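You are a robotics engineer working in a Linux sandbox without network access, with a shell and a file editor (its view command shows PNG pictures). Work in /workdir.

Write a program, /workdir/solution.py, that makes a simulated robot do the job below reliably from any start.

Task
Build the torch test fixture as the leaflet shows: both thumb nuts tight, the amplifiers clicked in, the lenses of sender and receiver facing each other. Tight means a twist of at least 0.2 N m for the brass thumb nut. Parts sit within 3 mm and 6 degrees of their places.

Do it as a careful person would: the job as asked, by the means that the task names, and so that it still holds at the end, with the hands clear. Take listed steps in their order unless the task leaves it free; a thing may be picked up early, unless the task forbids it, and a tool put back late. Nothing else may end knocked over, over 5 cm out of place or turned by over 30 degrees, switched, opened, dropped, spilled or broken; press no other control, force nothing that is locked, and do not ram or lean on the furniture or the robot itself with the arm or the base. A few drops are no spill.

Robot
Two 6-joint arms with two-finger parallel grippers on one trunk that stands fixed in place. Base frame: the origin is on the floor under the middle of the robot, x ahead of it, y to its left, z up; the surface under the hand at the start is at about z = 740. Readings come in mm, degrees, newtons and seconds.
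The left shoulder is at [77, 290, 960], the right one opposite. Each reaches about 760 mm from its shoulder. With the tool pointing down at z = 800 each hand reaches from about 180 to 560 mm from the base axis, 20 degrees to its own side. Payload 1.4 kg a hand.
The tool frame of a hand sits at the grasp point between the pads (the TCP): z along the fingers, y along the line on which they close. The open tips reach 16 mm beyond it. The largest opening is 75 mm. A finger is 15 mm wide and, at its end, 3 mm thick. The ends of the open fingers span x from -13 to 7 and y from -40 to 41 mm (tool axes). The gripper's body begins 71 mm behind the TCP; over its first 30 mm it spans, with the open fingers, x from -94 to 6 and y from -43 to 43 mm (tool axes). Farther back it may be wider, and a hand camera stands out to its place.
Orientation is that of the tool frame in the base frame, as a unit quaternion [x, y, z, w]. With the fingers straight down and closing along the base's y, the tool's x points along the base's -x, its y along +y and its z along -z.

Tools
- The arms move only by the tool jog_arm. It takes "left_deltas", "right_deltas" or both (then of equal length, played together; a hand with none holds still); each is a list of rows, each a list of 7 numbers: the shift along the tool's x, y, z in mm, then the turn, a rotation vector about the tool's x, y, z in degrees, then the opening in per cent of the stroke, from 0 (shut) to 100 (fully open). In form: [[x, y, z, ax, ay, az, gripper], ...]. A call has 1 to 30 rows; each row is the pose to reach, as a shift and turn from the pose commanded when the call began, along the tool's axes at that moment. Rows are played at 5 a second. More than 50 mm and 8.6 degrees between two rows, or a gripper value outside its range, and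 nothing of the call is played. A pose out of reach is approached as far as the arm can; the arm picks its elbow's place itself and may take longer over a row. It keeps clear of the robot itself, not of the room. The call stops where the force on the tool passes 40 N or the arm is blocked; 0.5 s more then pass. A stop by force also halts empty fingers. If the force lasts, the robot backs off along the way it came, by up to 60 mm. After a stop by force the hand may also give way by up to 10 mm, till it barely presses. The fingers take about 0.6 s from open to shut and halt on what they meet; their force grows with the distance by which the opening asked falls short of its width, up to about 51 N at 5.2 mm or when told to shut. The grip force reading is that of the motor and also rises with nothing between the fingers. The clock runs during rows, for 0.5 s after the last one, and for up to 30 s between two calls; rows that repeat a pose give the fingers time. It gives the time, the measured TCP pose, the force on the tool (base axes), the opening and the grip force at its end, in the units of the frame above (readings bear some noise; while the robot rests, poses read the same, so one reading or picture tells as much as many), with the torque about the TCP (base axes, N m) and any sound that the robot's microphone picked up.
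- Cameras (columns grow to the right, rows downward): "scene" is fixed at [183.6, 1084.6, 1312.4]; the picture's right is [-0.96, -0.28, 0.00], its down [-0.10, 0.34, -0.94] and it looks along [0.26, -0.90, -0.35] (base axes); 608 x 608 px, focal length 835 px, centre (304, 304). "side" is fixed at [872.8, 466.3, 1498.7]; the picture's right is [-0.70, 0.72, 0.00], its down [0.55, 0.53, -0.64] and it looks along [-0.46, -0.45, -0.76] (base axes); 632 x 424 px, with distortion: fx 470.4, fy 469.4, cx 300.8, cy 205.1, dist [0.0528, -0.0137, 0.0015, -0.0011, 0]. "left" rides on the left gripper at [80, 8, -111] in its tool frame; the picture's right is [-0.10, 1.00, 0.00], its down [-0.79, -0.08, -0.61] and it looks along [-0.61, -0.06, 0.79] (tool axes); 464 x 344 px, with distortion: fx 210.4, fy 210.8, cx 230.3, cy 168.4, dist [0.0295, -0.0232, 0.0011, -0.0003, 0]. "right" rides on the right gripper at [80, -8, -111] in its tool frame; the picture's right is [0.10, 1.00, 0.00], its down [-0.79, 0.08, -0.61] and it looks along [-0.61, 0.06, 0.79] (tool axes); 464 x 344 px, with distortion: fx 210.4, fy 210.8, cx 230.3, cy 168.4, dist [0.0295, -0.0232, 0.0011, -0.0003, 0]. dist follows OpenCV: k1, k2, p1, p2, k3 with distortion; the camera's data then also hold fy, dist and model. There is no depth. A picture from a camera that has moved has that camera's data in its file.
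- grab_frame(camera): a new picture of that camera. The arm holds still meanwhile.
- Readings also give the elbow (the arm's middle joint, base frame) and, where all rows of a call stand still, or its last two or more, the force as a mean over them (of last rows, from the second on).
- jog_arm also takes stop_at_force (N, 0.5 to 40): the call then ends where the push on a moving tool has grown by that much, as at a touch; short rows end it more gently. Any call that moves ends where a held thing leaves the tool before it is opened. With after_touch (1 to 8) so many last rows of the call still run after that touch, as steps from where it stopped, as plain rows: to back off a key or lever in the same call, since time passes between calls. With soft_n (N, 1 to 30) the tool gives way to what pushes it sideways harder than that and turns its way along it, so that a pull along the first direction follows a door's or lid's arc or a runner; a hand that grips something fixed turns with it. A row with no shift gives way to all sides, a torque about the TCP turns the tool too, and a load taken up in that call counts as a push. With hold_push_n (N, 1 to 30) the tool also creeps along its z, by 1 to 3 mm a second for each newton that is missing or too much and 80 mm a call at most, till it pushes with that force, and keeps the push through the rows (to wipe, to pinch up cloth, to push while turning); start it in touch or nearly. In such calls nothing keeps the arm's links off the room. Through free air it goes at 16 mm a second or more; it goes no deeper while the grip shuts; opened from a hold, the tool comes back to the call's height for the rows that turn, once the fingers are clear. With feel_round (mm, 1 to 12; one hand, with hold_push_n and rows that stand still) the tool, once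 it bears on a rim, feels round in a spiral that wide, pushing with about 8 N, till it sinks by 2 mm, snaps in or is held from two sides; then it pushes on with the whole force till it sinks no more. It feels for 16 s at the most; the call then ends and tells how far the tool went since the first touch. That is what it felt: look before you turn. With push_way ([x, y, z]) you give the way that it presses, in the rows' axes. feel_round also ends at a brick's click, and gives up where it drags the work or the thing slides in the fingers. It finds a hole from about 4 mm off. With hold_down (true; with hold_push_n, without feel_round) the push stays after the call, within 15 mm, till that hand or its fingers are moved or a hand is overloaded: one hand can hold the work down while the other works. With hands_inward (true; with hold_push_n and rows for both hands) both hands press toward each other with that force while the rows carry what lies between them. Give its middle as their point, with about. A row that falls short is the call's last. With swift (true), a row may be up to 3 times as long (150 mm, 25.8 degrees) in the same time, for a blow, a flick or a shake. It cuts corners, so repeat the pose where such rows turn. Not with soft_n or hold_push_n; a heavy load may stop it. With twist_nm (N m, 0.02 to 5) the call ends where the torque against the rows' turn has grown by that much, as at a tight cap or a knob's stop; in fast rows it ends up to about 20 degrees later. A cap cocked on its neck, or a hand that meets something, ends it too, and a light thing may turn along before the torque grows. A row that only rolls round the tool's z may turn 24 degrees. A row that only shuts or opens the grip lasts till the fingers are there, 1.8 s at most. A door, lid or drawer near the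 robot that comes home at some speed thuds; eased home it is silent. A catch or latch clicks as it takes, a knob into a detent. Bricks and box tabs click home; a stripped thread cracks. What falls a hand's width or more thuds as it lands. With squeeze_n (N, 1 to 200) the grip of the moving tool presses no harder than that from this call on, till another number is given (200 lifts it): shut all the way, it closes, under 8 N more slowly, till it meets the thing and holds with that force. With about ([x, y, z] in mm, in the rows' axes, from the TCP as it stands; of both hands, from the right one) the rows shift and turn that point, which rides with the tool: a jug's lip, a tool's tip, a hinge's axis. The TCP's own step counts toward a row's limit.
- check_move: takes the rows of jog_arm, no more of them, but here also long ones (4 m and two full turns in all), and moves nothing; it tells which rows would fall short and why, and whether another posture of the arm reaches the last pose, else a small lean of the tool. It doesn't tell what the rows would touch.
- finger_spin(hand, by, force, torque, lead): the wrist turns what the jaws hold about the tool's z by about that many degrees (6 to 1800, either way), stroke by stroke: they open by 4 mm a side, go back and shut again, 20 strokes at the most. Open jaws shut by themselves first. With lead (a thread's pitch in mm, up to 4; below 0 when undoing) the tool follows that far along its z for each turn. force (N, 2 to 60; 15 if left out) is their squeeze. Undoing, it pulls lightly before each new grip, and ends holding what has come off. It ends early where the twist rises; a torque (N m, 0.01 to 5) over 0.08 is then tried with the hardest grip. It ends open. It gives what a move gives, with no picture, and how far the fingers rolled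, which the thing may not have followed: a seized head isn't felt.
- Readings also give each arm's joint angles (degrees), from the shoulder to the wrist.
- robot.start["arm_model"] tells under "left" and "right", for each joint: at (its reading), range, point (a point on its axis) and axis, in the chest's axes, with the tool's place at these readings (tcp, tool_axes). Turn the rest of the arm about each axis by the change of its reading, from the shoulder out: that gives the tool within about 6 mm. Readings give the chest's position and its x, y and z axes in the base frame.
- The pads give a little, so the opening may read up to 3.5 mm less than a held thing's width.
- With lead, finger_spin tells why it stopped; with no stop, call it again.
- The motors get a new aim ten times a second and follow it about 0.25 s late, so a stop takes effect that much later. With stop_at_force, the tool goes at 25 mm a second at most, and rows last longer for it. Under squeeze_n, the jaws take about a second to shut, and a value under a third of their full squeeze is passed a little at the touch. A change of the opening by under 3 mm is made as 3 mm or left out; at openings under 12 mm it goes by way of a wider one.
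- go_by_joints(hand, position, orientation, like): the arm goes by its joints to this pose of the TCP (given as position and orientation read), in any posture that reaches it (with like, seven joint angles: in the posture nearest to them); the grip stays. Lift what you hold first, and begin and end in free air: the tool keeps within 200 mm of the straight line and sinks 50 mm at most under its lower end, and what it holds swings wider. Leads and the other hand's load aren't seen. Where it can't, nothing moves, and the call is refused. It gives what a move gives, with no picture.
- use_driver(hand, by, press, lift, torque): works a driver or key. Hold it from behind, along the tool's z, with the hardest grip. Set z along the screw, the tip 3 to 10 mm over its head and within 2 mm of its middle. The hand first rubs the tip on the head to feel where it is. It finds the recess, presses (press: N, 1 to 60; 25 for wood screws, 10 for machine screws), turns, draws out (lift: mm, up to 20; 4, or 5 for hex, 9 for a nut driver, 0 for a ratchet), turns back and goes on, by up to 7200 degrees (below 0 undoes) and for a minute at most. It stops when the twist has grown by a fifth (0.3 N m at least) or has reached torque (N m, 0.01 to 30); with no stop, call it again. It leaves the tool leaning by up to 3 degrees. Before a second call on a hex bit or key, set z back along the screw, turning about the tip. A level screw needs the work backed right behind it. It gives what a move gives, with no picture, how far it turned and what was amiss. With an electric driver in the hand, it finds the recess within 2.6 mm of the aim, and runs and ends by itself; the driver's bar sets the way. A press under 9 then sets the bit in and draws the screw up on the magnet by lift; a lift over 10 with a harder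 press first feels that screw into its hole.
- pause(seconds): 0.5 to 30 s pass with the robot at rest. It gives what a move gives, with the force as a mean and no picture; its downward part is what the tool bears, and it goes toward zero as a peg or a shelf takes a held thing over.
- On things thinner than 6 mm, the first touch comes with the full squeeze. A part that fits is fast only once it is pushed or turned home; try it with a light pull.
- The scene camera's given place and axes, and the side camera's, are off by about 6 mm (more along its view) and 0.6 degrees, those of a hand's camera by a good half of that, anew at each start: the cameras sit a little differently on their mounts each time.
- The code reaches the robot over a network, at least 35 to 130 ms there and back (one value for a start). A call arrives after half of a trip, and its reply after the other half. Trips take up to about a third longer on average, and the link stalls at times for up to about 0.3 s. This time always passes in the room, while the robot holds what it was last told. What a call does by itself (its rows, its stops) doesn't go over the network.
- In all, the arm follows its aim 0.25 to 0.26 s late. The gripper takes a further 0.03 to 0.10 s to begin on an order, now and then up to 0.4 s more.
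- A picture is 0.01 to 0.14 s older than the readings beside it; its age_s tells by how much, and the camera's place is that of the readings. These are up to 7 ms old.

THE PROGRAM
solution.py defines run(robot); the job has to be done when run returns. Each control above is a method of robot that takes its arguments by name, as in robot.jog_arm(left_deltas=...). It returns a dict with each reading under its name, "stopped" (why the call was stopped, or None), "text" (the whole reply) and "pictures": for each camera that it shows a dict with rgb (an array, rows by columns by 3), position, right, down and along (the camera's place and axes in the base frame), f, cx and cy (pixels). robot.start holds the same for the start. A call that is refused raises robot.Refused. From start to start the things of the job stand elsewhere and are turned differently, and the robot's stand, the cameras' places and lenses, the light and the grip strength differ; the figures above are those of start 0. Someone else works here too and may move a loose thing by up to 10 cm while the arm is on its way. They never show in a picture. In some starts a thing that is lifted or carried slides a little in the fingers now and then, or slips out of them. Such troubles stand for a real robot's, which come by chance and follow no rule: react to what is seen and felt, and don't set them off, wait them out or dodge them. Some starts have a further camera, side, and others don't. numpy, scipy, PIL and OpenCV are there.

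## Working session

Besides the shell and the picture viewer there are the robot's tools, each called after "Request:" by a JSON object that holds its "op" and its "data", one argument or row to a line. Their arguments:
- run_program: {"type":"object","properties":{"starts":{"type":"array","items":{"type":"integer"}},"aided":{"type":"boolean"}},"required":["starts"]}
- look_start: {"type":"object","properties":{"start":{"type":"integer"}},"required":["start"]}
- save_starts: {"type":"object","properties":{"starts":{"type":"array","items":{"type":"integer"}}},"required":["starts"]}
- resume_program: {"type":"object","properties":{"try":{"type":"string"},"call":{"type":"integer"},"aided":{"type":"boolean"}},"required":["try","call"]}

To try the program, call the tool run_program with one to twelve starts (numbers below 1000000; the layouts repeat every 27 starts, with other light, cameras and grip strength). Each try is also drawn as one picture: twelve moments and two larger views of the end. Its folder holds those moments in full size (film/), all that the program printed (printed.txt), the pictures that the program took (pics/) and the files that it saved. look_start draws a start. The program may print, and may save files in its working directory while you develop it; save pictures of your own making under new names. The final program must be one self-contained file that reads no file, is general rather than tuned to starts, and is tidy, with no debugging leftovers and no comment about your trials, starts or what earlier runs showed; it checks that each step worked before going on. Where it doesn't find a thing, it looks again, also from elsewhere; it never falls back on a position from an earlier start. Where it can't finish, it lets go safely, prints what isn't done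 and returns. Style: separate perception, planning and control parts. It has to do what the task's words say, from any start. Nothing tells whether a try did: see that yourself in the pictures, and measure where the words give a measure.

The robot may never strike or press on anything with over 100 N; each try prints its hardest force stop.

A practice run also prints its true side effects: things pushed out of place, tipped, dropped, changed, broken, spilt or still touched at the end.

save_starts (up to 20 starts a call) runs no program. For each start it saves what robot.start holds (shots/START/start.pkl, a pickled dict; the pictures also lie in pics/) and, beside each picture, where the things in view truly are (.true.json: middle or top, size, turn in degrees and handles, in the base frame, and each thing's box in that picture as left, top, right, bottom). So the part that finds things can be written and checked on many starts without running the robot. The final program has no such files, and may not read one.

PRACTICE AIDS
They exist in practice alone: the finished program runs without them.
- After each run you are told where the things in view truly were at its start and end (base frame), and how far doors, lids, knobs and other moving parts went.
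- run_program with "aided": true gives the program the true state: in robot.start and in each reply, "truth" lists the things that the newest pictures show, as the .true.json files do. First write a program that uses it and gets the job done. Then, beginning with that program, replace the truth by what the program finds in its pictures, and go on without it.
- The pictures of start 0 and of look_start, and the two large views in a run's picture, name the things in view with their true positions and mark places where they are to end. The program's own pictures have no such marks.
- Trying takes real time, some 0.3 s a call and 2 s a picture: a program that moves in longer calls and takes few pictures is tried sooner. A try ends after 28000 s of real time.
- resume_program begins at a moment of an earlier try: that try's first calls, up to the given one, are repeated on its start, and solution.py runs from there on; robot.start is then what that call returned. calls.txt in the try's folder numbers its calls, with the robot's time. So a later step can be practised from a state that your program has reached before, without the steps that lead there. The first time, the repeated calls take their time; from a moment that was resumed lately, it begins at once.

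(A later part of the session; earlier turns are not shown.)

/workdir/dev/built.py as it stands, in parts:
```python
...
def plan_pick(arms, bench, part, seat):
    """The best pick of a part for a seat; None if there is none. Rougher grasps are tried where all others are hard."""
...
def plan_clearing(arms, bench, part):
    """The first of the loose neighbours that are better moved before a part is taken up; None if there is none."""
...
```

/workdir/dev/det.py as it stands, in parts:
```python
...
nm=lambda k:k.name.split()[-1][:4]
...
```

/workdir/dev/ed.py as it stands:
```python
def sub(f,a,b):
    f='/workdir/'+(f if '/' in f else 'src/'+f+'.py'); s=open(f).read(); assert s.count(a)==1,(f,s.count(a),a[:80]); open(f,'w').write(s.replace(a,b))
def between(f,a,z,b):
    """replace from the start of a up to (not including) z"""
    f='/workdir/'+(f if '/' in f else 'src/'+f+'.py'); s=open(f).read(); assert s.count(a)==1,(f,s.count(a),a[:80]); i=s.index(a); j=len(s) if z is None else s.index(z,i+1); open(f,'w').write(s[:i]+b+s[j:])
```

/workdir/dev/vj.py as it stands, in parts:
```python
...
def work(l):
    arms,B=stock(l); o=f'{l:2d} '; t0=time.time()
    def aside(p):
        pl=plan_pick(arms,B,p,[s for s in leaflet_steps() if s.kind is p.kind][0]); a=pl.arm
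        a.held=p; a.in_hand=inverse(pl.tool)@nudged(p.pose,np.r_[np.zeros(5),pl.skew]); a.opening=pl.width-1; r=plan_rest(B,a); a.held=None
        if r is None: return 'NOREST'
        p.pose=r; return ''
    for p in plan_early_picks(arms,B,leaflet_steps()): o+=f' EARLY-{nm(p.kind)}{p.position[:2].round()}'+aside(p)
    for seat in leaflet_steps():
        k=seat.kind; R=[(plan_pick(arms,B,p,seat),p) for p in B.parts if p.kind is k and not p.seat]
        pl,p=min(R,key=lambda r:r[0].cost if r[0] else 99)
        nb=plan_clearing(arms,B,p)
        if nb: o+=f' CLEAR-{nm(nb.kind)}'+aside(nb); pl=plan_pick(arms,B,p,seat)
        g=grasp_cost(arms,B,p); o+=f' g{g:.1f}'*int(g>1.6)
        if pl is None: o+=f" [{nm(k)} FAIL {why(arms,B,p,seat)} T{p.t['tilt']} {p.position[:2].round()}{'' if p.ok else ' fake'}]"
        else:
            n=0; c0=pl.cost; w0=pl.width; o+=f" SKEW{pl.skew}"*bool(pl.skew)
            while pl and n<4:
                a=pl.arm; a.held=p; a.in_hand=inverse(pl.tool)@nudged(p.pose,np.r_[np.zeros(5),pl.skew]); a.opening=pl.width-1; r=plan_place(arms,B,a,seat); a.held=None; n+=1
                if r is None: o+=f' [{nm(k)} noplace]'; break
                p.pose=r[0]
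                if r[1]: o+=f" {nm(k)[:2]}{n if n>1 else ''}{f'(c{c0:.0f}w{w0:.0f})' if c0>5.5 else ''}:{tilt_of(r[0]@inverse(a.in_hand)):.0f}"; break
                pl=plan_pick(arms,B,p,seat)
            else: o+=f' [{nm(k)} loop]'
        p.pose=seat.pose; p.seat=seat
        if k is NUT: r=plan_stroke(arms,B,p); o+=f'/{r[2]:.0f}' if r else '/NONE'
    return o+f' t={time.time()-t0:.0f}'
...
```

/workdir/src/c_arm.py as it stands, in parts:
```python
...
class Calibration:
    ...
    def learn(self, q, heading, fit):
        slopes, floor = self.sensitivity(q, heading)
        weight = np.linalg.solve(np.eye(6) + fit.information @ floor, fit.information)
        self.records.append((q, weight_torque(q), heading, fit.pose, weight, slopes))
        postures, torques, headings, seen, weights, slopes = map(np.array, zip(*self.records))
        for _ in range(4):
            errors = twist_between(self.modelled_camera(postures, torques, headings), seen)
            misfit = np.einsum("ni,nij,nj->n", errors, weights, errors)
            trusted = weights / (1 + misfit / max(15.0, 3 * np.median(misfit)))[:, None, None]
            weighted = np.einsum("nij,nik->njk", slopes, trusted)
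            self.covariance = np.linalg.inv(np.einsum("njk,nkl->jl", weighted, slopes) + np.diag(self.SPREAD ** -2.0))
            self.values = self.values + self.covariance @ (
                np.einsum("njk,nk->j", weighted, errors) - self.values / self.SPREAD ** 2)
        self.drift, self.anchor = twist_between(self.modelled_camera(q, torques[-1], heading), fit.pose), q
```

```bash
cd /workdir/dev; export OMP_NUM_THREADS=1; python3 - <<'E'
from ed import *
sub('dev/vj.py',"""        nb=plan_clearing(arms,B,p)
        if nb: o+=f' CLEAR-{nm(nb.kind)}'+aside(nb); pl=plan_pick(arms,B,p,seat)
""","""        for _ in range(4):
            nb=plan_clearing(arms,B,p)
            if not nb: break
            o+=f' CLEAR-{nm(nb.kind)}'+aside(nb); pl=plan_pick(arms,B,p,seat)
""")
sub('dev/vj.py',"[0]); a=pl.arm\n","[0])\n        if pl is None: return 'NOPICK'\n        a=pl.arm\n")
E
python3 -c "import load"; (python3 vj.py > vj.out 2>&1; python3 det.py > det.out 2>&1) > /dev/null 2>&1 &
cat /workdir/src/c_arm.py /workdir/src/h_control.py
```

```text
# ----------------------------------------------------------------------------
# The arm: six joints (yaw, shoulder, elbow, pitch, sway, roll), the same way round for both hands
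# ----------------------------------------------------------------------------
HANDS = {"left": 1, "right": -1}
UPPER_ARM, FOREARM, ELBOW_BEND, WRIST_LINK = 264.0, 252.24, 13.76, 74.0
WRIST_TO_TCP = np.array([44.0, 0.0, 166.3])
JOINT_LOW = np.array([-100.0, -60, 24, -84, -84, -114])
JOINT_HIGH = np.array([100.0, 112, 168, 85, 84, 114])
STIFFNESS = np.radians([80.0, 80, 80, 10, 10, 10])
ALL_JOINTS, LIGHT_JOINTS = np.ones(6, bool), np.arange(6) != 2
SHOULDER, WRIST_JOINTS = np.arange(6) == 1, np.arange(6) > 2
DOWN = np.diag([-1.0, 1, -1])


def foot(hand):
    return np.array([60.0, 300.0 * HANDS[hand], 960.0])


def chain(q):
    """A point on each joint's axis, the axes, and the tool's pose, seen from the arm's foot."""
    q = np.asarray(q, float)
    yaw = about(2, q[..., 0])
    shoulder = yaw[..., 0] * 20
    elbow = shoulder + (yaw @ about(1, q[..., 1]))[..., 2] * UPPER_ARM
    pitch_point = elbow + (yaw @ about(1, q[..., 1] + q[..., 2] - ELBOW_BEND))[..., 2] * FOREARM
    pitched = yaw @ about(1, q[..., 1] + q[..., 2] + q[..., 3])
    wrist = pitch_point + pitched[..., 2] * WRIST_LINK
    tool = pitched @ about(0, q[..., 4]) @ about(2, q[..., 5])
    points = np.stack([0 * wrist, shoulder, elbow, pitch_point, wrist, wrist], -2)
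    axes = np.stack([yaw[..., 2], yaw[..., 1], yaw[..., 1], yaw[..., 1], pitched[..., 0], tool[..., 2]], -2)
    return points, axes, pose(wrist + tool @ WRIST_TO_TCP, tool)


def tool_at(q):
    return chain(q)[2]


def joints_for(tool):
    """The posture for each tool pose; a pose that is too far gives a straight elbow."""
    wrist = tool[..., :3, 3] - tool[..., :3, :3] @ WRIST_TO_TCP
    yaw = np.degrees(np.arctan2(wrist[..., 1], wrist[..., 0]))
    m = about(2, -yaw) @ tool[..., :3, :3]
    pitch = np.arctan2(m[..., 0, 2], m[..., 2, 2]) % (2 * np.pi)
    out = np.hypot(wrist[..., 0], wrist[..., 1]) - 20 - WRIST_LINK * np.sin(pitch)
    up = wrist[..., 2] - WRIST_LINK * np.cos(pitch)
    bend = np.arccos(np.clip((out ** 2 + up ** 2 - UPPER_ARM ** 2 - FOREARM ** 2) / (2 * UPPER_ARM * FOREARM), -1, 1))
    shoulder = np.degrees(np.arctan2(out, up) - np.arctan2(FOREARM * np.sin(bend), UPPER_ARM + FOREARM * np.cos(bend)))
    elbow = np.degrees(bend) + ELBOW_BEND
    return np.stack([yaw, shoulder, elbow, np.degrees(pitch) - shoulder - elbow,
                     np.degrees(np.arcsin(np.clip(-m[..., 1, 2], -1, 1))),
                     np.degrees(np.arctan2(m[..., 1, 0], m[..., 1, 1]))], -1)


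def joint_room(q):
    """Degrees left to the nearest joint limit."""
    return np.minimum(q - JOINT_LOW, JOINT_HIGH - q).min(-1)


def jacobian(q, point=None):
    """Shift of a point on the tool (mm) and turn of the tool (degrees) for a degree of each joint."""
    points, axes, tool = chain(q)
    point = tool[:3, 3] if point is None else point
    return np.c_[np.radians(np.cross(axes, point - points)), axes].T


def weight_torque(q):
    """The torque of the arm's own weight on each joint, roughly (N m)."""
    points, axes, tool = chain(q)
    centres = np.concatenate([(points[..., :4, :] + points[..., 1:5, :]) / 2,
                              apply(tool, np.array([(0, 0, 20), (3, 0, 70)]) - WRIST_TO_TCP)], -2)
    carried = np.triu(np.tile([0, 1.47, 0.98, 0.47, 0.4, 0.6], (6, 1)))
    levers = carried @ centres - carried.sum(1)[:, None] * points
    return np.sum(np.cross(levers, -0.00981 * EZ) * axes, -1)


def read_joints(hand, reply):
    """The posture from all readings of a reply together, finer than the joint readings alone."""
    angles, side = reply[hand + "_joint angles"], -HANDS[hand]
    q = np.array([side * angles[0], angles[1], angles[3], angles[4], side * (angles[5] - 90), side * angles[6]])
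    points, _, tool = chain(q)
    read = pose(reply[hand + "_position"] - foot(hand), Rotation.from_quat(reply[hand + "_orientation"]).as_matrix())
    elbow = jacobian(q, points[2])[:3] * [1, 1, 0, 0, 0, 0]
    rows = np.r_[np.eye(6) / 0.04, jacobian(q) / np.repeat([0.12, 0.06], 3)[:, None], elbow / 0.3]
    errors = np.r_[np.zeros(6), twist_between(tool, read) / np.repeat([0.12, 0.06], 3),
                   (reply[hand + "_elbow"] - foot(hand) - points[2]) / 0.3]
    return q + np.linalg.lstsq(rows, errors, rcond=None)[0]


def finger_balls(profile, across):
    """Balls (x, y, z, radius) that fill a finger whose pad lies in y = 0, from rows of its level, back and thickness."""
    levels, backs, thicknesses = np.array(profile).T
    balls = []
    for z in (14.7, 11, 7, 2, -4, -11, -20, -31, -44, -58):
        radius = np.interp(z, levels, thicknesses) / 2
        balls += [(x, radius, z, radius) for x in np.linspace(np.interp(z, levels, backs) + radius, 6.3 - radius, across)]
    return np.array(balls)


FINGER = finger_balls([(-58, -86, 23), (16, -8, 3)], 6)  # with the hollow behind its curved back
FINGERTIP = finger_balls([(-30, -26, 15), (-15, -17, 9), (0, -12, 5), (16, -8, 3)], 4)[:28]  # as it looks
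PALM = np.array([(x, y, -73, 6) for x in (-88, 0) for y in (-38, -19, 0, 19, 38)]
                + [(x, y, -85, 17) for x in (-77, -44, -11) for y in (-27, 27)]
                + [(-44, 0, -112, 42), (-44, 0, -160, 42)], float)
CAMERA_ARM = np.array([(80, 8, -111, 18), (54, 6, -120, 9), (32, 4, -124, 9), (12, 2, -128, 9)], float)
RADII = np.r_[FINGER, FINGER, PALM, CAMERA_ARM][:, 3]
FINGERS = np.arange(len(RADII)) < 2 * len(FINGER)
PIECES = np.repeat(range(4), [len(FINGER), len(FINGER), len(PALM), len(CAMERA_ARM)])


def gripper_balls(hand, opening):
    """The centres, in the tool's frame, of the balls that stand for the gripper at each opening."""
    centres = np.r_[FINGER, FINGER * (1, -1, 1, 1), PALM, CAMERA_ARM * (1, HANDS[hand], 1, 1)][:, :3]
    return centres + np.multiply.outer(np.asarray(opening) / 2, np.outer(np.array([1, -1, 0, 0])[PIECES], EY))


def ball_gaps(hand, tools, openings, scene, enough=12.0):
    """The room between the scene and each ball of the gripper at each pose, as far as it is less than enough."""
    centres, gaps = apply(tools, gripper_balls(hand, openings)), np.empty((len(tools), len(RADII)))
    for balls in (RADII < 20, RADII >= 20):
        gaps[:, balls] = scene.distance(centres[:, balls], enough + RADII[balls].max()) - RADII[balls]
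    return np.minimum(gaps, enough)


BODY_ROOM, UPPER_ARM_RADIUS, WRIST_RADIUS = 4.0, 44.0, 45.0
HALF_HULL = np.array([(1, -1, 11, 10, 1), (-8, -3, -16, 21, 1), (-43, -5, -56, 35, 1), (-81, 12, -62, 19.5, 1),
                      (-3, 15, -60, 15.5, 1), (1, 13, -38, 10, 1), (-70, 15, -85, 29, 0), (-10, 23, -85, 16, 0)])
HULL = np.r_[HALF_HULL, HALF_HULL * (1, -1, 1, 1, -1),  # balls as x, y, z, radius, and the finger that they move with
             [(-44, 0, -133, 34, 0), (-44, 0, -172, 34, 0), (84, 9, -122, 19, 0), (54, 0, -129, 4, 0), (88, 0, -106, 3, 0)]]


def body_room(hand, postures, opening):
    """The room between a hand and the robot's stand or upper arm, as the robot reckons it to keep clear of itself."""
    points, _, tools = chain(postures)
    balls = (HULL[:, :3] + np.multiply.outer(np.asarray(opening) / 2, np.outer(HULL[:, 4], EY))) * (1, HANDS[hand], 1)
    centres = np.concatenate([apply(tools, balls), points[:, 3:4]], 1)
    along, offsets = unit(points[:, 2:3] - points[:, 1:2]), centres - points[:, 1:2]
    offsets = offsets - along * np.clip(np.sum(offsets * along, -1, keepdims=True), 0, UPPER_ARM)
    gaps = np.minimum(ROBOT_STAND.distance(centres + foot(hand), 80.0), np.linalg.norm(offsets, axis=-1) - UPPER_ARM_RADIUS)
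    return np.minimum((gaps - np.r_[HULL[:, 3], WRIST_RADIUS]).min(1), 32)


def drag(q):
    """The degrees by which each joint trails its aim through friction."""
    return np.array([0.35, 0.35, 0.5, 0.7, 0.85, 0.82]) + np.abs(weight_torque(q)) * (0, 0.11, 0.08, 0.5, 0, 0)


class Calibration:
    """Where a hand truly is in the fixture's frame, learnt from the places at which its camera was seen to stand."""

    OFFSET, FLEX, PLAY, STAND, MOUNT = (slice(6 * i, 6 * i + 6) for i in range(5))
    SPREAD = np.r_[[2.2] * 6, 1e-3, 0.08, 0.12, 0.4, 0.4, 1e-3, 0.15, 0.04, 0.04, 0.04, 0.1, 0.1,
                   15, 15, 5, 0.3, 0.3, 1.0, 2.5, 2.5, 2.5, 0.3, 0.3, 0.3]
    WANDER = np.array([0.12, 0.07, 0.07, 0.12, 0.12, 0.12])

    def __init__(self, stand, mount):
        self.first_stand, self.first_mount = stand, mount
        self.camera_in_tool = mount
        self.values, self.covariance = np.zeros(30), np.diag(self.SPREAD ** 2)
        self.records, self.drift, self.anchor = [], np.zeros(6), np.zeros(6)

    @property
    def stand(self):
        return nudged(self.first_stand, self.values[self.STAND])

    @property
    def mount(self):
        return nudged(self.first_mount, self.values[self.MOUNT])

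    def bend(self, torque, heading):
        return self.values[self.OFFSET] + self.values[self.FLEX] * torque + self.values[self.PLAY] * heading

    def modelled_camera(self, q, torque, heading):
        return self.stand @ tool_at(q + self.bend(torque, heading)) @ self.mount

    def camera(self, q, heading):
        nearness = np.exp(-np.sum((q - self.anchor) ** 2, -1, keepdims=True) / 25 ** 2)
        return nudged(self.modelled_camera(q, weight_torque(q), heading), self.drift * nearness)

    def tool(self, q, heading):
        return self.camera(q, heading) @ inverse(self.camera_in_tool)

    def jacobian(self, q, point):
        """The twist about a point of the fixture's frame for a degree of each joint."""
        stand = self.stand
        return np.kron(np.eye(2), stand[:3, :3]) @ jacobian(q + self.values[self.OFFSET], apply(inverse(stand), point))

    def rough_joints(self, tools):
        return joints_for(inverse(self.stand) @ tools) - self.bend(np.array([0, 8, 5, 0.5, 0, 0]), 0)

    def joints(self, tool, heading):
        q = self.rough_joints(tool)
        for _ in range(3):
            q = q + self.rough_joints(tool) - self.rough_joints(self.tool(q, heading))
        return q

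    def sensitivity(self, q, heading):
        """How the camera's pose changes with each value, and the doubt that no value explains."""
        camera = self.camera(q, heading)
        joints = self.jacobian(q, camera[:3, 3])
        slopes = np.c_[joints, joints * weight_torque(q), joints * heading,
                       carry_over(camera[:3, 3] - self.stand[:3, 3]),
                       np.kron(np.eye(2), (camera @ inverse(self.mount))[:3, :3])]
        return slopes, joints * self.WANDER ** 2 @ joints.T + doubt_of(0.3, 0.05)

    def doubt(self, q, heading):
        slopes, floor = self.sensitivity(q, heading)
        return slopes @ self.covariance @ slopes.T + floor

    def learn(self, q, heading, fit):
        slopes, floor = self.sensitivity(q, heading)
        weight = np.linalg.solve(np.eye(6) + fit.information @ floor, fit.information)
        self.records.append((q, weight_torque(q), heading, fit.pose, weight, slopes))
        postures, torques, headings, seen, weights, slopes = map(np.array, zip(*self.records))
        for _ in range(4):
            errors = twist_between(self.modelled_camera(postures, torques, headings), seen)
            misfit = np.einsum("ni,nij,nj->n", errors, weights, errors)
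            trusted = weights / (1 + misfit / max(15.0, 3 * np.median(misfit)))[:, None, None]
            weighted = np.einsum("nij,nik->njk", slopes, trusted)
            self.covariance = np.linalg.inv(np.einsum("njk,nkl->jl", weighted, slopes) + np.diag(self.SPREAD ** -2.0))
            self.values = self.values + self.covariance @ (
                np.einsum("njk,nk->j", weighted, errors) - self.values / self.SPREAD ** 2)
        self.drift, self.anchor = twist_between(self.modelled_camera(q, torques[-1], heading), fit.pose), q
# ----------------------------------------------------------------------------
# Control: moving a soft arm with sticky joints
# ----------------------------------------------------------------------------
ROW_TIME, JOINT_LAG = 0.2, np.array([0.04, 0.04, 0.04, 0.25, 0.25, 0.25])
DROOP = np.array([0, 0.15, 0.25, 0, 0, 0])
SHAKE = np.array([1.9, 1.9, -1.7, -1.7, 1.45, 1.45, -1.25, -1.25, 1.1, 1.1, 0])
FULL_OPENING, FULL_SQUEEZE = 75.0, 200


class Trouble(Exception):
    """A step did not work out; the message says how."""


class Stopped(Trouble):
    """A move was cut short or refused by the robot."""


class Arm:
    """One arm: its readings, its motors' aim, and what its gripper holds."""

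    def __init__(self, robot, hand):
        self.robot, self.hand, self.partner = robot, hand, None
        self.q, self.heading = read_joints(hand, robot.start), np.zeros(6)
        self.aim, self.grip, self.heard = None, FULL_OPENING, ""
        self.held, self.in_hand, self.load, self.sag = None, None, 0.0, np.zeros(6)
        self.mishaps = []
        mount = inverse(shifted(tool_at(self.q), foot(hand))) @ View(robot.start["pictures"][hand]).given
        self.calibration = Calibration(pose(foot(hand)), mount)
        self.read(robot.start)

    @property
    def tool(self):
        return self.calibration.tool(self.q, self.heading)

    def wariness(self, postures):
        """A cost for postures near those in which something has gone wrong."""
        return sum(1.5 * np.exp(-np.sum((postures - q) ** 2, -1) / 18 ** 2) for q in self.mishaps)

    def read(self, reply):
        q = read_joints(self.hand, reply)
        self.heading = np.where(np.abs(q - self.q) > 0.25, np.sign(q - self.q), self.heading)
        self.q, self.opening, self.moment = q, reply[self.hand + "_opening"], np.array(reply[self.hand + "_moment"])
        self.angles, self.heard = reply[self.hand + "_joint angles"], self.heard + str(reply.get("heard") or "")
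        if self.held:
            self.held.pose = self.tool @ self.in_hand

    def send(self, control, **arguments):
        """Calls one of the robot's controls. After a stop, the aims of both arms are unknown."""
        try:
            reply = getattr(self.robot, control)(**arguments)
        except self.robot.Refused as refusal:
            raise Stopped(f"refused: {refusal}") from None
        self.read(reply)
        self.partner.read(reply)
        if reply["stopped"] or "out of reach" in reply["text"]:
            self.aim = self.partner.aim = None
            raise Stopped(reply["stopped"] or "a move fell short")

    def take_aim(self, rise=0.0):
        """Sets the motors' aim to a known posture, where the arm stands or a little above, and clear of the robot."""
        for _ in range(5):
            q = np.clip(joints_for(shifted(tool_at(self.q), rise * EZ)), JOINT_LOW + 1, JOINT_HIGH - 1)
            tool = shifted(tool_at(q), foot(self.hand))
            with contextlib.suppress(Stopped):
                if body_room(self.hand, np.array([self.q, q]), self.opening).min() > BODY_ROOM:
                    self.send("go_by_joints", hand=self.hand, position=tool[:3, 3].tolist(), like=self.angles,
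                              orientation=Rotation.from_matrix(tool[:3, :3]).as_quat().tolist())
                    self.aim = q
                    return
            with contextlib.suppress(Stopped):
                self.edge_away()
        raise Stopped("the arm cannot get going again")

    def edge_away(self):
        """Takes the hand a short step up, or away from the robot's own body if that is near."""
        tool = tool_at(self.q)
        shifts = 10 * about(2, [0, 0, 0, 0, 60, -60]) @ about(1, [0, 30, 60, 90, 80, 80]) @ EZ
        shift = shifts[np.argmax(body_room(self.hand, joints_for(shifted(tool, shifts)), self.opening))]
        self.jog(pose([shift @ tool[:3, :3]] * 2), np.full(2, self.grip))

    def jog(self, moves, grips, **options):
        rows = np.c_[moves[:, :3, 3], turn_vector(moves[:, :3, :3]), np.clip(grips / FULL_OPENING, 0, 1) * 100]
        self.grip = grips[-1]
        self.send("jog_arm", **{self.hand + "_deltas": rows.tolist()}, **options)

    def play(self, aims, grips=None, **options):
        """Plays one aim a row, with more rows where a step would be too long."""
        if self.aim is None:
            self.take_aim()
        aims = np.r_[[self.aim], np.clip(aims, JOINT_LOW - 0.5, JOINT_HIGH + 0.5)]
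        tools = tool_at(aims)
        steps = twist_between(tools[:-1], tools[1:])
        cuts = 1 + np.maximum(np.linalg.norm(steps[:, :3], axis=1) // 46, np.linalg.norm(steps[:, 3:], axis=1) // 8.2)
        grips = np.repeat(np.broadcast_to(self.grip if grips is None else grips, len(steps)), cuts.astype(int))
        aims = np.concatenate([np.linspace(a, b, int(n) + 1)[1:] for a, b, n in zip(aims, aims[1:], cuts)])
        for chunk in np.array_split(np.arange(len(aims)), (len(aims) + 29) // 30):
            self.jog(inverse(tool_at(self.aim)) @ tool_at(aims[chunk]), grips[chunk], **options)
            self.aim = aims[chunk[-1]]

    def set_grip(self, opening, squeeze=FULL_SQUEEZE):
        self.jog(np.array([pose(), pose()]), np.array([opening, opening], float), squeeze_n=squeeze)

    def bearing(self, q, force, point):
        """What to add to the aim at a posture for a point of the tool to press down with a force."""
        slopes = self.calibration.jacobian(q, apply(self.calibration.tool(q, 0), point))
        return -force * np.degrees(slopes[2]) / 1000 / STIFFNESS

    def support(self, q):
        """What to add to the aim at a posture for the arm to stay there with its load."""
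        return self.sag - DROOP + (self.bearing(q, -self.load, self.in_hand[:3, 3]) if self.load else 0)

    def follow(self, way, grips=None, extra=0.0, **options):
        """Leads the joints along a way, one posture a row, far enough ahead to overcome their friction and lag.

        The lead is cut short where it would point into the robot's own stand."""
        steps = np.diff(np.r_[[self.q], way], axis=0)
        plain = way + np.array([self.support(q) for q in way]) + extra
        friction = np.clip(steps / 0.01, -1, 1) * drag(way)
        leads = np.r_[friction + steps * JOINT_LAG / ROW_TIME, friction[-1:], np.zeros((1, 6))]
        choices = np.r_[plain, plain[-1:], plain[-1:]] + np.multiply.outer([1, 0.5, 0.25, 0], leads)
        room = np.array([body_room(self.hand, aims, max(self.opening, *grips or [0])) for aims in choices])
        aims = choices[np.argmax(np.minimum(room, BODY_ROOM), 0), np.arange(len(leads))]
        self.play(aims, None if grips is None else np.where(np.arange(len(aims)) < len(way) / 2, *grips), **options)

    def glide(self, corners, speed=32.0, grip=None):
        """Moves through corner postures, changing the grip half way; speed is in mm a row, and less near the robot."""
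        corners = np.r_[[self.q], corners]
        ways = [eased(a, b, min(speed, max(body_room(self.hand, eased(a, b, 12), self.opening).min() * 1.1, 10)))
                for a, b in zip(corners, corners[1:]) if np.abs(b - a).max() > 0.01]
        self.mishaps.append(corners[-1])
        self.follow(np.concatenate(ways or [corners[-1:]]), None if grip is None else (self.grip, grip))
        if np.abs(self.q - corners[-1]).max() > 3.5:
            self.settle()
        if np.abs(self.q - corners[-1]).max() > 3.5:
            self.aim = None
            self.follow(eased(self.q, corners[-1], 6))
        if np.abs(self.q - corners[-1]).max() > 5:
            self.aim = None
            raise Stopped("the arm did not arrive")
        self.mishaps.pop()

    def settle(self):
        """Waits until the joints have stopped creeping."""
        for _ in range(4):
            q = self.q
            self.send("pause", seconds=0.5)
            if np.abs(self.q - q).max() < 0.15:
                break

    def posture_for(self, target, point=np.zeros(3), free=ALL_JOINTS, weights=(1, 1, 1, 1, 1, 1), start=None):
        """The posture that brings the tool, above all a point of it, nearest to a target by some of the joints."""
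        q, weights = np.clip(self.q if start is None else start, JOINT_LOW, JOINT_HIGH), np.array(weights, float)
        for _ in range(8):
            heading = np.where(np.abs(q - self.q) > 0.25, np.sign(q - self.q), self.heading)
            now = self.calibration.tool(q, heading) @ pose(point)
            slopes = self.calibration.jacobian(q, now[:3, 3]) * weights[:, None] * free
            step = np.linalg.solve(slopes.T @ slopes + 1e-4 * np.eye(6),
                                   slopes.T @ (twist_between(now, target @ pose(point)) * weights))
            q = q + step / max(1, np.abs(step).max() / 12)
            free, q = free & (q >= JOINT_LOW) & (q <= JOINT_HIGH), np.clip(q, JOINT_LOW, JOINT_HIGH)
            if np.abs(step).max() < 0.02:
                break
        return q

    def error(self, target, point=np.zeros(3)):
        return twist_between(self.tool @ pose(point), target @ pose(point))

    def reach(self, target, point=np.zeros(3), speed=8.0):
        """Goes a short way to a target. The elbow, which sticks and slips most, stays put unless it is needed."""
        q = self.posture_for(target, point, LIGHT_JOINTS, (1, 1, 1, 0.2, 0.2, 0.5))
        miss = twist_between(self.calibration.tool(q, self.heading) @ pose(point), target @ pose(point))
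        self.glide([q if np.linalg.norm(miss) < 2.2 else self.posture_for(target, point)], speed)

    def rise(self, height, point=np.zeros(3), speed=5.0):
        """Raises or lowers a point of the tool by the shoulder alone."""
        self.glide([self.posture_for(shifted(self.tool, height * EZ), point, SHOULDER, (0, 0, 1, 0, 0, 0))], speed)

    def trim(self, target, point=np.zeros(3), tolerance=0.6, span=0.0, tries=3):
        """Brings a point of the tool, and a span either side of it, over its target by shaking the wrist into place."""
        for _ in range(tries):
            error = self.error(target, point)
            if np.hypot(np.linalg.norm(error[:2]), span * np.radians(error[5])) < tolerance:
                break
            q = self.posture_for(target, point, WRIST_JOINTS, (1, 1, 0.02, 0.05, 0.05, 0.3 + span / 57))
            aims = q + self.support(q) + np.outer(SHAKE, drag(q) * WRIST_JOINTS * np.where(q > self.q, 1, -1))
            if body_room(self.hand, aims, self.opening).min() < BODY_ROOM:
                break
            self.play(aims)
            short = np.clip(q - self.q, -1, 1) * WRIST_JOINTS
            self.sag += 0.8 * (short - np.clip(short, -0.15, 0.15)) * bool(self.held)

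    def line(self, shift, point, step):
        """Postures that carry a point of the tool along a straight line."""
        start, way, length = self.tool, [self.q], np.linalg.norm(shift)
        for share in np.linspace(0, 1, int(length / step) + 2)[1:]:
            way.append(self.posture_for(shifted(start, share * shift), point, LIGHT_JOINTS if length < 15 else ALL_JOINTS,
                                        (1, 1, 1, 0.15, 0.15, 0.3), way[-1]))
        return np.array(way[1:])

    def circle(self, tool, centre, angles):
        """Postures that swing a tool pose round the upright through a centre."""
        return self.calibration.joints(pose(centre, about(2, angles)) @ shifted(tool, -centre), 0)

    def work_down(self, way, force, point, sway, twirl=0.7):
        """Follows a way while pressing down and circling the wrist, which eases a part into its fit."""
        rows, change = np.arange(len(way)), way[-1] - self.q
        circle = np.c_[np.zeros((len(way), 3)), np.cos(rows * np.pi / 2), np.sin(rows * np.pi / 2),
                       twirl * np.cos(rows * np.pi / 3)] * np.reshape(sway, (-1, 1))
        heading = np.where(SHOULDER, 1, np.sign(change) * (np.abs(change) > 0.3) * ~WRIST_JOINTS)
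        aims = (way + self.support(way[-1]) + drag(way) * heading
                + np.outer(np.minimum((rows + 1) / 2, 1) * force, self.bearing(way[-1], 1, point)))
        self.play(np.r_[aims + circle, aims[-1:]])

    def relax(self):
        """Takes all push and lift off what the hand touches."""
        self.play([self.q - DROOP])

    def let_go(self, opening):
        self.held, self.load, self.sag = None, 0.0, np.zeros(6)
        if self.aim is None:
            self.set_grip(opening)
        else:
            self.play(np.tile(self.q - DROOP, (4, 1)), np.repeat([self.grip, opening], 2))
```

```bash
cd /workdir; awk 'length>120 {print FILENAME":"FNR": "length}' src/*.py | tr '\n' ' '; sed -n 288,294p src/d_vision.py; cat dev/mk.sh; sed -n 70,140p dev/log1.py
```

```text
src/a_geometry.py:176: 124 src/b_things.py:125: 121 src/b_things.py:142: 123 src/c_arm.py:90: 121 src/c_arm.py:95: 122 src/c_arm.py:128: 124 src/c_arm.py:138: 124 src/e_find.py:21: 124 src/e_find.py:205: 121 src/e_find.py:237: 125 src/e_find.py:257: 121 src/e_find.py:312: 126 src/f_eyes.py:206: 122 src/f_eyes.py:208: 121 src/f_eyes.py:234: 121 src/g_plan.py:105: 123 src/g_plan.py:262: 128 src/h_control.py:196: 122 src/i_workplace.py:21: 124 src/i_workplace.py:157: 124 src/j_skills.py:175: 129         match = cv2.matchTemplate(backdrop[v - 24:v + 36, u - 28:u + 28], template, cv2.TM_CCOEFF_NORMED)
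        _, quality, _, best = cv2.minMaxLoc(cv2.resize(match, None, fx=8, fy=8, interpolation=cv2.INTER_CUBIC))
        if quality < 0.6:
            return None
        shifts.append((np.array(best) + 0.5) / 8 - 16.5)
        slopes.append((view.project(apex - np.eye(3)) - view.project(apex)).T)
    return shifted(mount, np.linalg.lstsq(np.concatenate(slopes), np.concatenate(shifts), rcond=None)[0] - TIP_BLUR)
#!/bin/bash
# mk.sh file... : solution.py = src + extra dev files
cd /workdir; for f in src/*.py "$@"; do cat $f; echo; echo; done | sed -e :a -e '/^\n*$/{$d;N;ba' -e '}' > solution.py; python3 -m py_compile solution.py && wc -l solution.py
wrap(Job,'inspect',None,lambda J:log('== inspect t',round(G.t)))
wrap(Job,'recover',None,lambda J:log(' recover',G.t))
wrap(Hands,'hover_over',lambda r,pre,H,p,s:log(' pick',r.arm.hand,p.position,'cost',r.cost,'tilt',round(tilt_of(r.tool)),'w',r.width,'skew'*bool(r.skew),r.skew or ''))
wrap(Hands,'close_in',lambda r,pre,arm,tool:log('  at grasp',arm.error(tool,PAD_CENTRE)[:3]@tool[:3,:3],arm.error(tool)[3:],'n',G.calls-pre),lambda *a:G.calls)
wrap(Hands,'pick',lambda r,pre,*a:log('  holding',r.opening,G.last.get(r.hand+'_finger_force')))
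wrap(Hands,'carry',lambda r,pre,H,arm,home,h:log(' carried',r,'to',home[:3,3],'tilt',round(tilt_of(arm.tool)),'over',arm.held.position[2]-home[2,3]-h))
def trimmed(r,pre,arm,target,point=np.zeros(3),**k): G.trim=(arm.error(target,point),G.calls-pre)
wrap(Arm,'trim',trimmed,lambda *a,**k:G.calls)
wrap(Hands,'peck',lambda r,pre,H,arm,seat,entry,mouth:log('  peck',int(r),'trim',G.trim[0][[0,1,5]],G.trim[1],'down',G.down,'end',arm.error(entry,mouth),'sag',arm.sag[3:],'c',G.calls))
wrap(Arm,'work_down',None,lambda arm,way,f,pt,*a:setattr(G,'down',apply(arm.tool,pt)[2]))
wrap(Hands,'sink',lambda r,pre,arm,seat,entry,mouth:log('  sink',int(r),arm.error(entry,mouth),'of',seat.travel,'n',G.calls-pre),lambda *a:G.calls)
wrap(Hands,'check_seat',lambda r,pre,H,p,s,V:log(' SEATED',nm(p.kind),*p.kind.offset(H.bench.goal(s),p.pose),tr(p.kind,s.pose)))
wrap(globals(),'plan_stroke',lambda r,pre,*a:log(' strokes',r and (r[0].hand,r[2],'tilt',round(tilt_of(r[1])))))
def let_go(arm,opening): G.end=(arm.moment.copy(),arm.opening,arm.tool,(arm.aim-arm.q) if arm.aim is not None else None)
wrap(Arm,'let_go',None,let_go)
wrap(Hands,'stroke',lambda r,pre,H,arm,nut,sweep,last:log('  stroke',round(r[0]),int(r[1]),'e0',getattr(G,'e0',None),'mz',round(G.end[0][2],2),'op',G.end[1],'z',nut.position[2],round(G.t)))
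wrap(Hands,'swing_back',lambda r,pre,arm,tool,c,a:setattr(G,'e0',(arm.error(tool,PAD_CENTRE)[:3]@tool[:3,:3],G.calls-pre)),lambda *a:G.calls)
_glide=Arm.glide
def glide(arm,corners,*a,**k):
    q0=arm.q
    try: _glide(arm,corners,*a,**k)
    except Stopped as e:
        log('   glide',str(e)[:30],arm.hand,'from',q0,'to',np.array(corners[-1]),'at',arm.q,traceback.extract_stack()[-2].name,traceback.extract_stack()[-3].name); raise
Arm.glide=glide
_play=Arm.play; G.moves=[]
def play(arm,aims,grips=None,**k):
    rec=dict(call=G.calls,t=G.t,hand=arm.hand,by=[f.name for f in traceback.extract_stack()[:-1] if f.name not in('g','wd','glide')][-5:],q0=arm.q,aim0=arm.aim,aims=np.float32(aims),sag=arm.sag.copy(),load=arm.load,goal=arm.mishaps[-1] if arm.mishaps else None,tool0=arm.tool,held=arm.held and arm.held.kind.name)
    G.moves.append(rec)
    try: _play(arm,aims,grips,**k)
    finally: rec.update(q1=arm.q,tool1=arm.tool,F=G.last.get(arm.hand+'_contact_force'))
Arm.play=play
_ci=Hands.close_in
def ci(arm,tool):
    try: _ci(arm,tool)
    except Trouble:
        log('  close_in failed',arm.hand,arm.error(tool,PAD_CENTRE)[:3]@tool[:3,:3],'q',arm.q,'want',arm.posture_for(tool)-arm.q,'call',G.calls); raise
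Hands.close_in=staticmethod(ci)
_wd=Arm.work_down
def wd(arm,way,force,point,*a,**k):
    _wd(arm,way,force,point,*a,**k)
    if force>8.5:
        t=None
        if G.truth:
            G.spy.grab_frame(camera=arm.hand); t=tr(arm.held.kind,arm.held.pose)
        log('   press',force,'z',apply(arm.tool,point)[2],'F',np.array(G.last[arm.hand+'_contact_force']) if arm.hand+'_contact_force' in G.last else '',t)
Arm.work_down=wd
_choose=Job.work_on
def work_on(J,seat):
    G.tries=getattr(G,'tries',{}); G.tries[seat]=G.tries.get(seat,0)+1
    if SKIP_AFTER and G.tries[seat]>SKIP_AFTER:
        log('SKIPPING',nm(seat.kind)); gone=[seat]
        for s in J.seats:
            if s.host in gone: gone.append(s)
        for arm in J.arms:
            if arm.held: J.hands.put_aside(arm)
        J.seats[:]=[s for s in J.seats if s not in gone]; return
    _choose(J,seat)
Job.work_on=work_on
_run=run; _init=Job.__init__
def init(s,r):
    _init(s,r); G.job=s; G.spy=r
    if SEATS is not None: s.seats=[s.seats[i] for i in SEATS]
Job.__init__=init
_print=print
def print(*a,**k):
    _print(*a,**k)
    if k: return
    log('!!',*a,round(G.t))
    G.troubles+=str(a[0]).startswith('Trying')
    if G.troubles>=MAXTROUBLE or G.t>MAXT: raise KeyError('dev cap')
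def run(robot):
```

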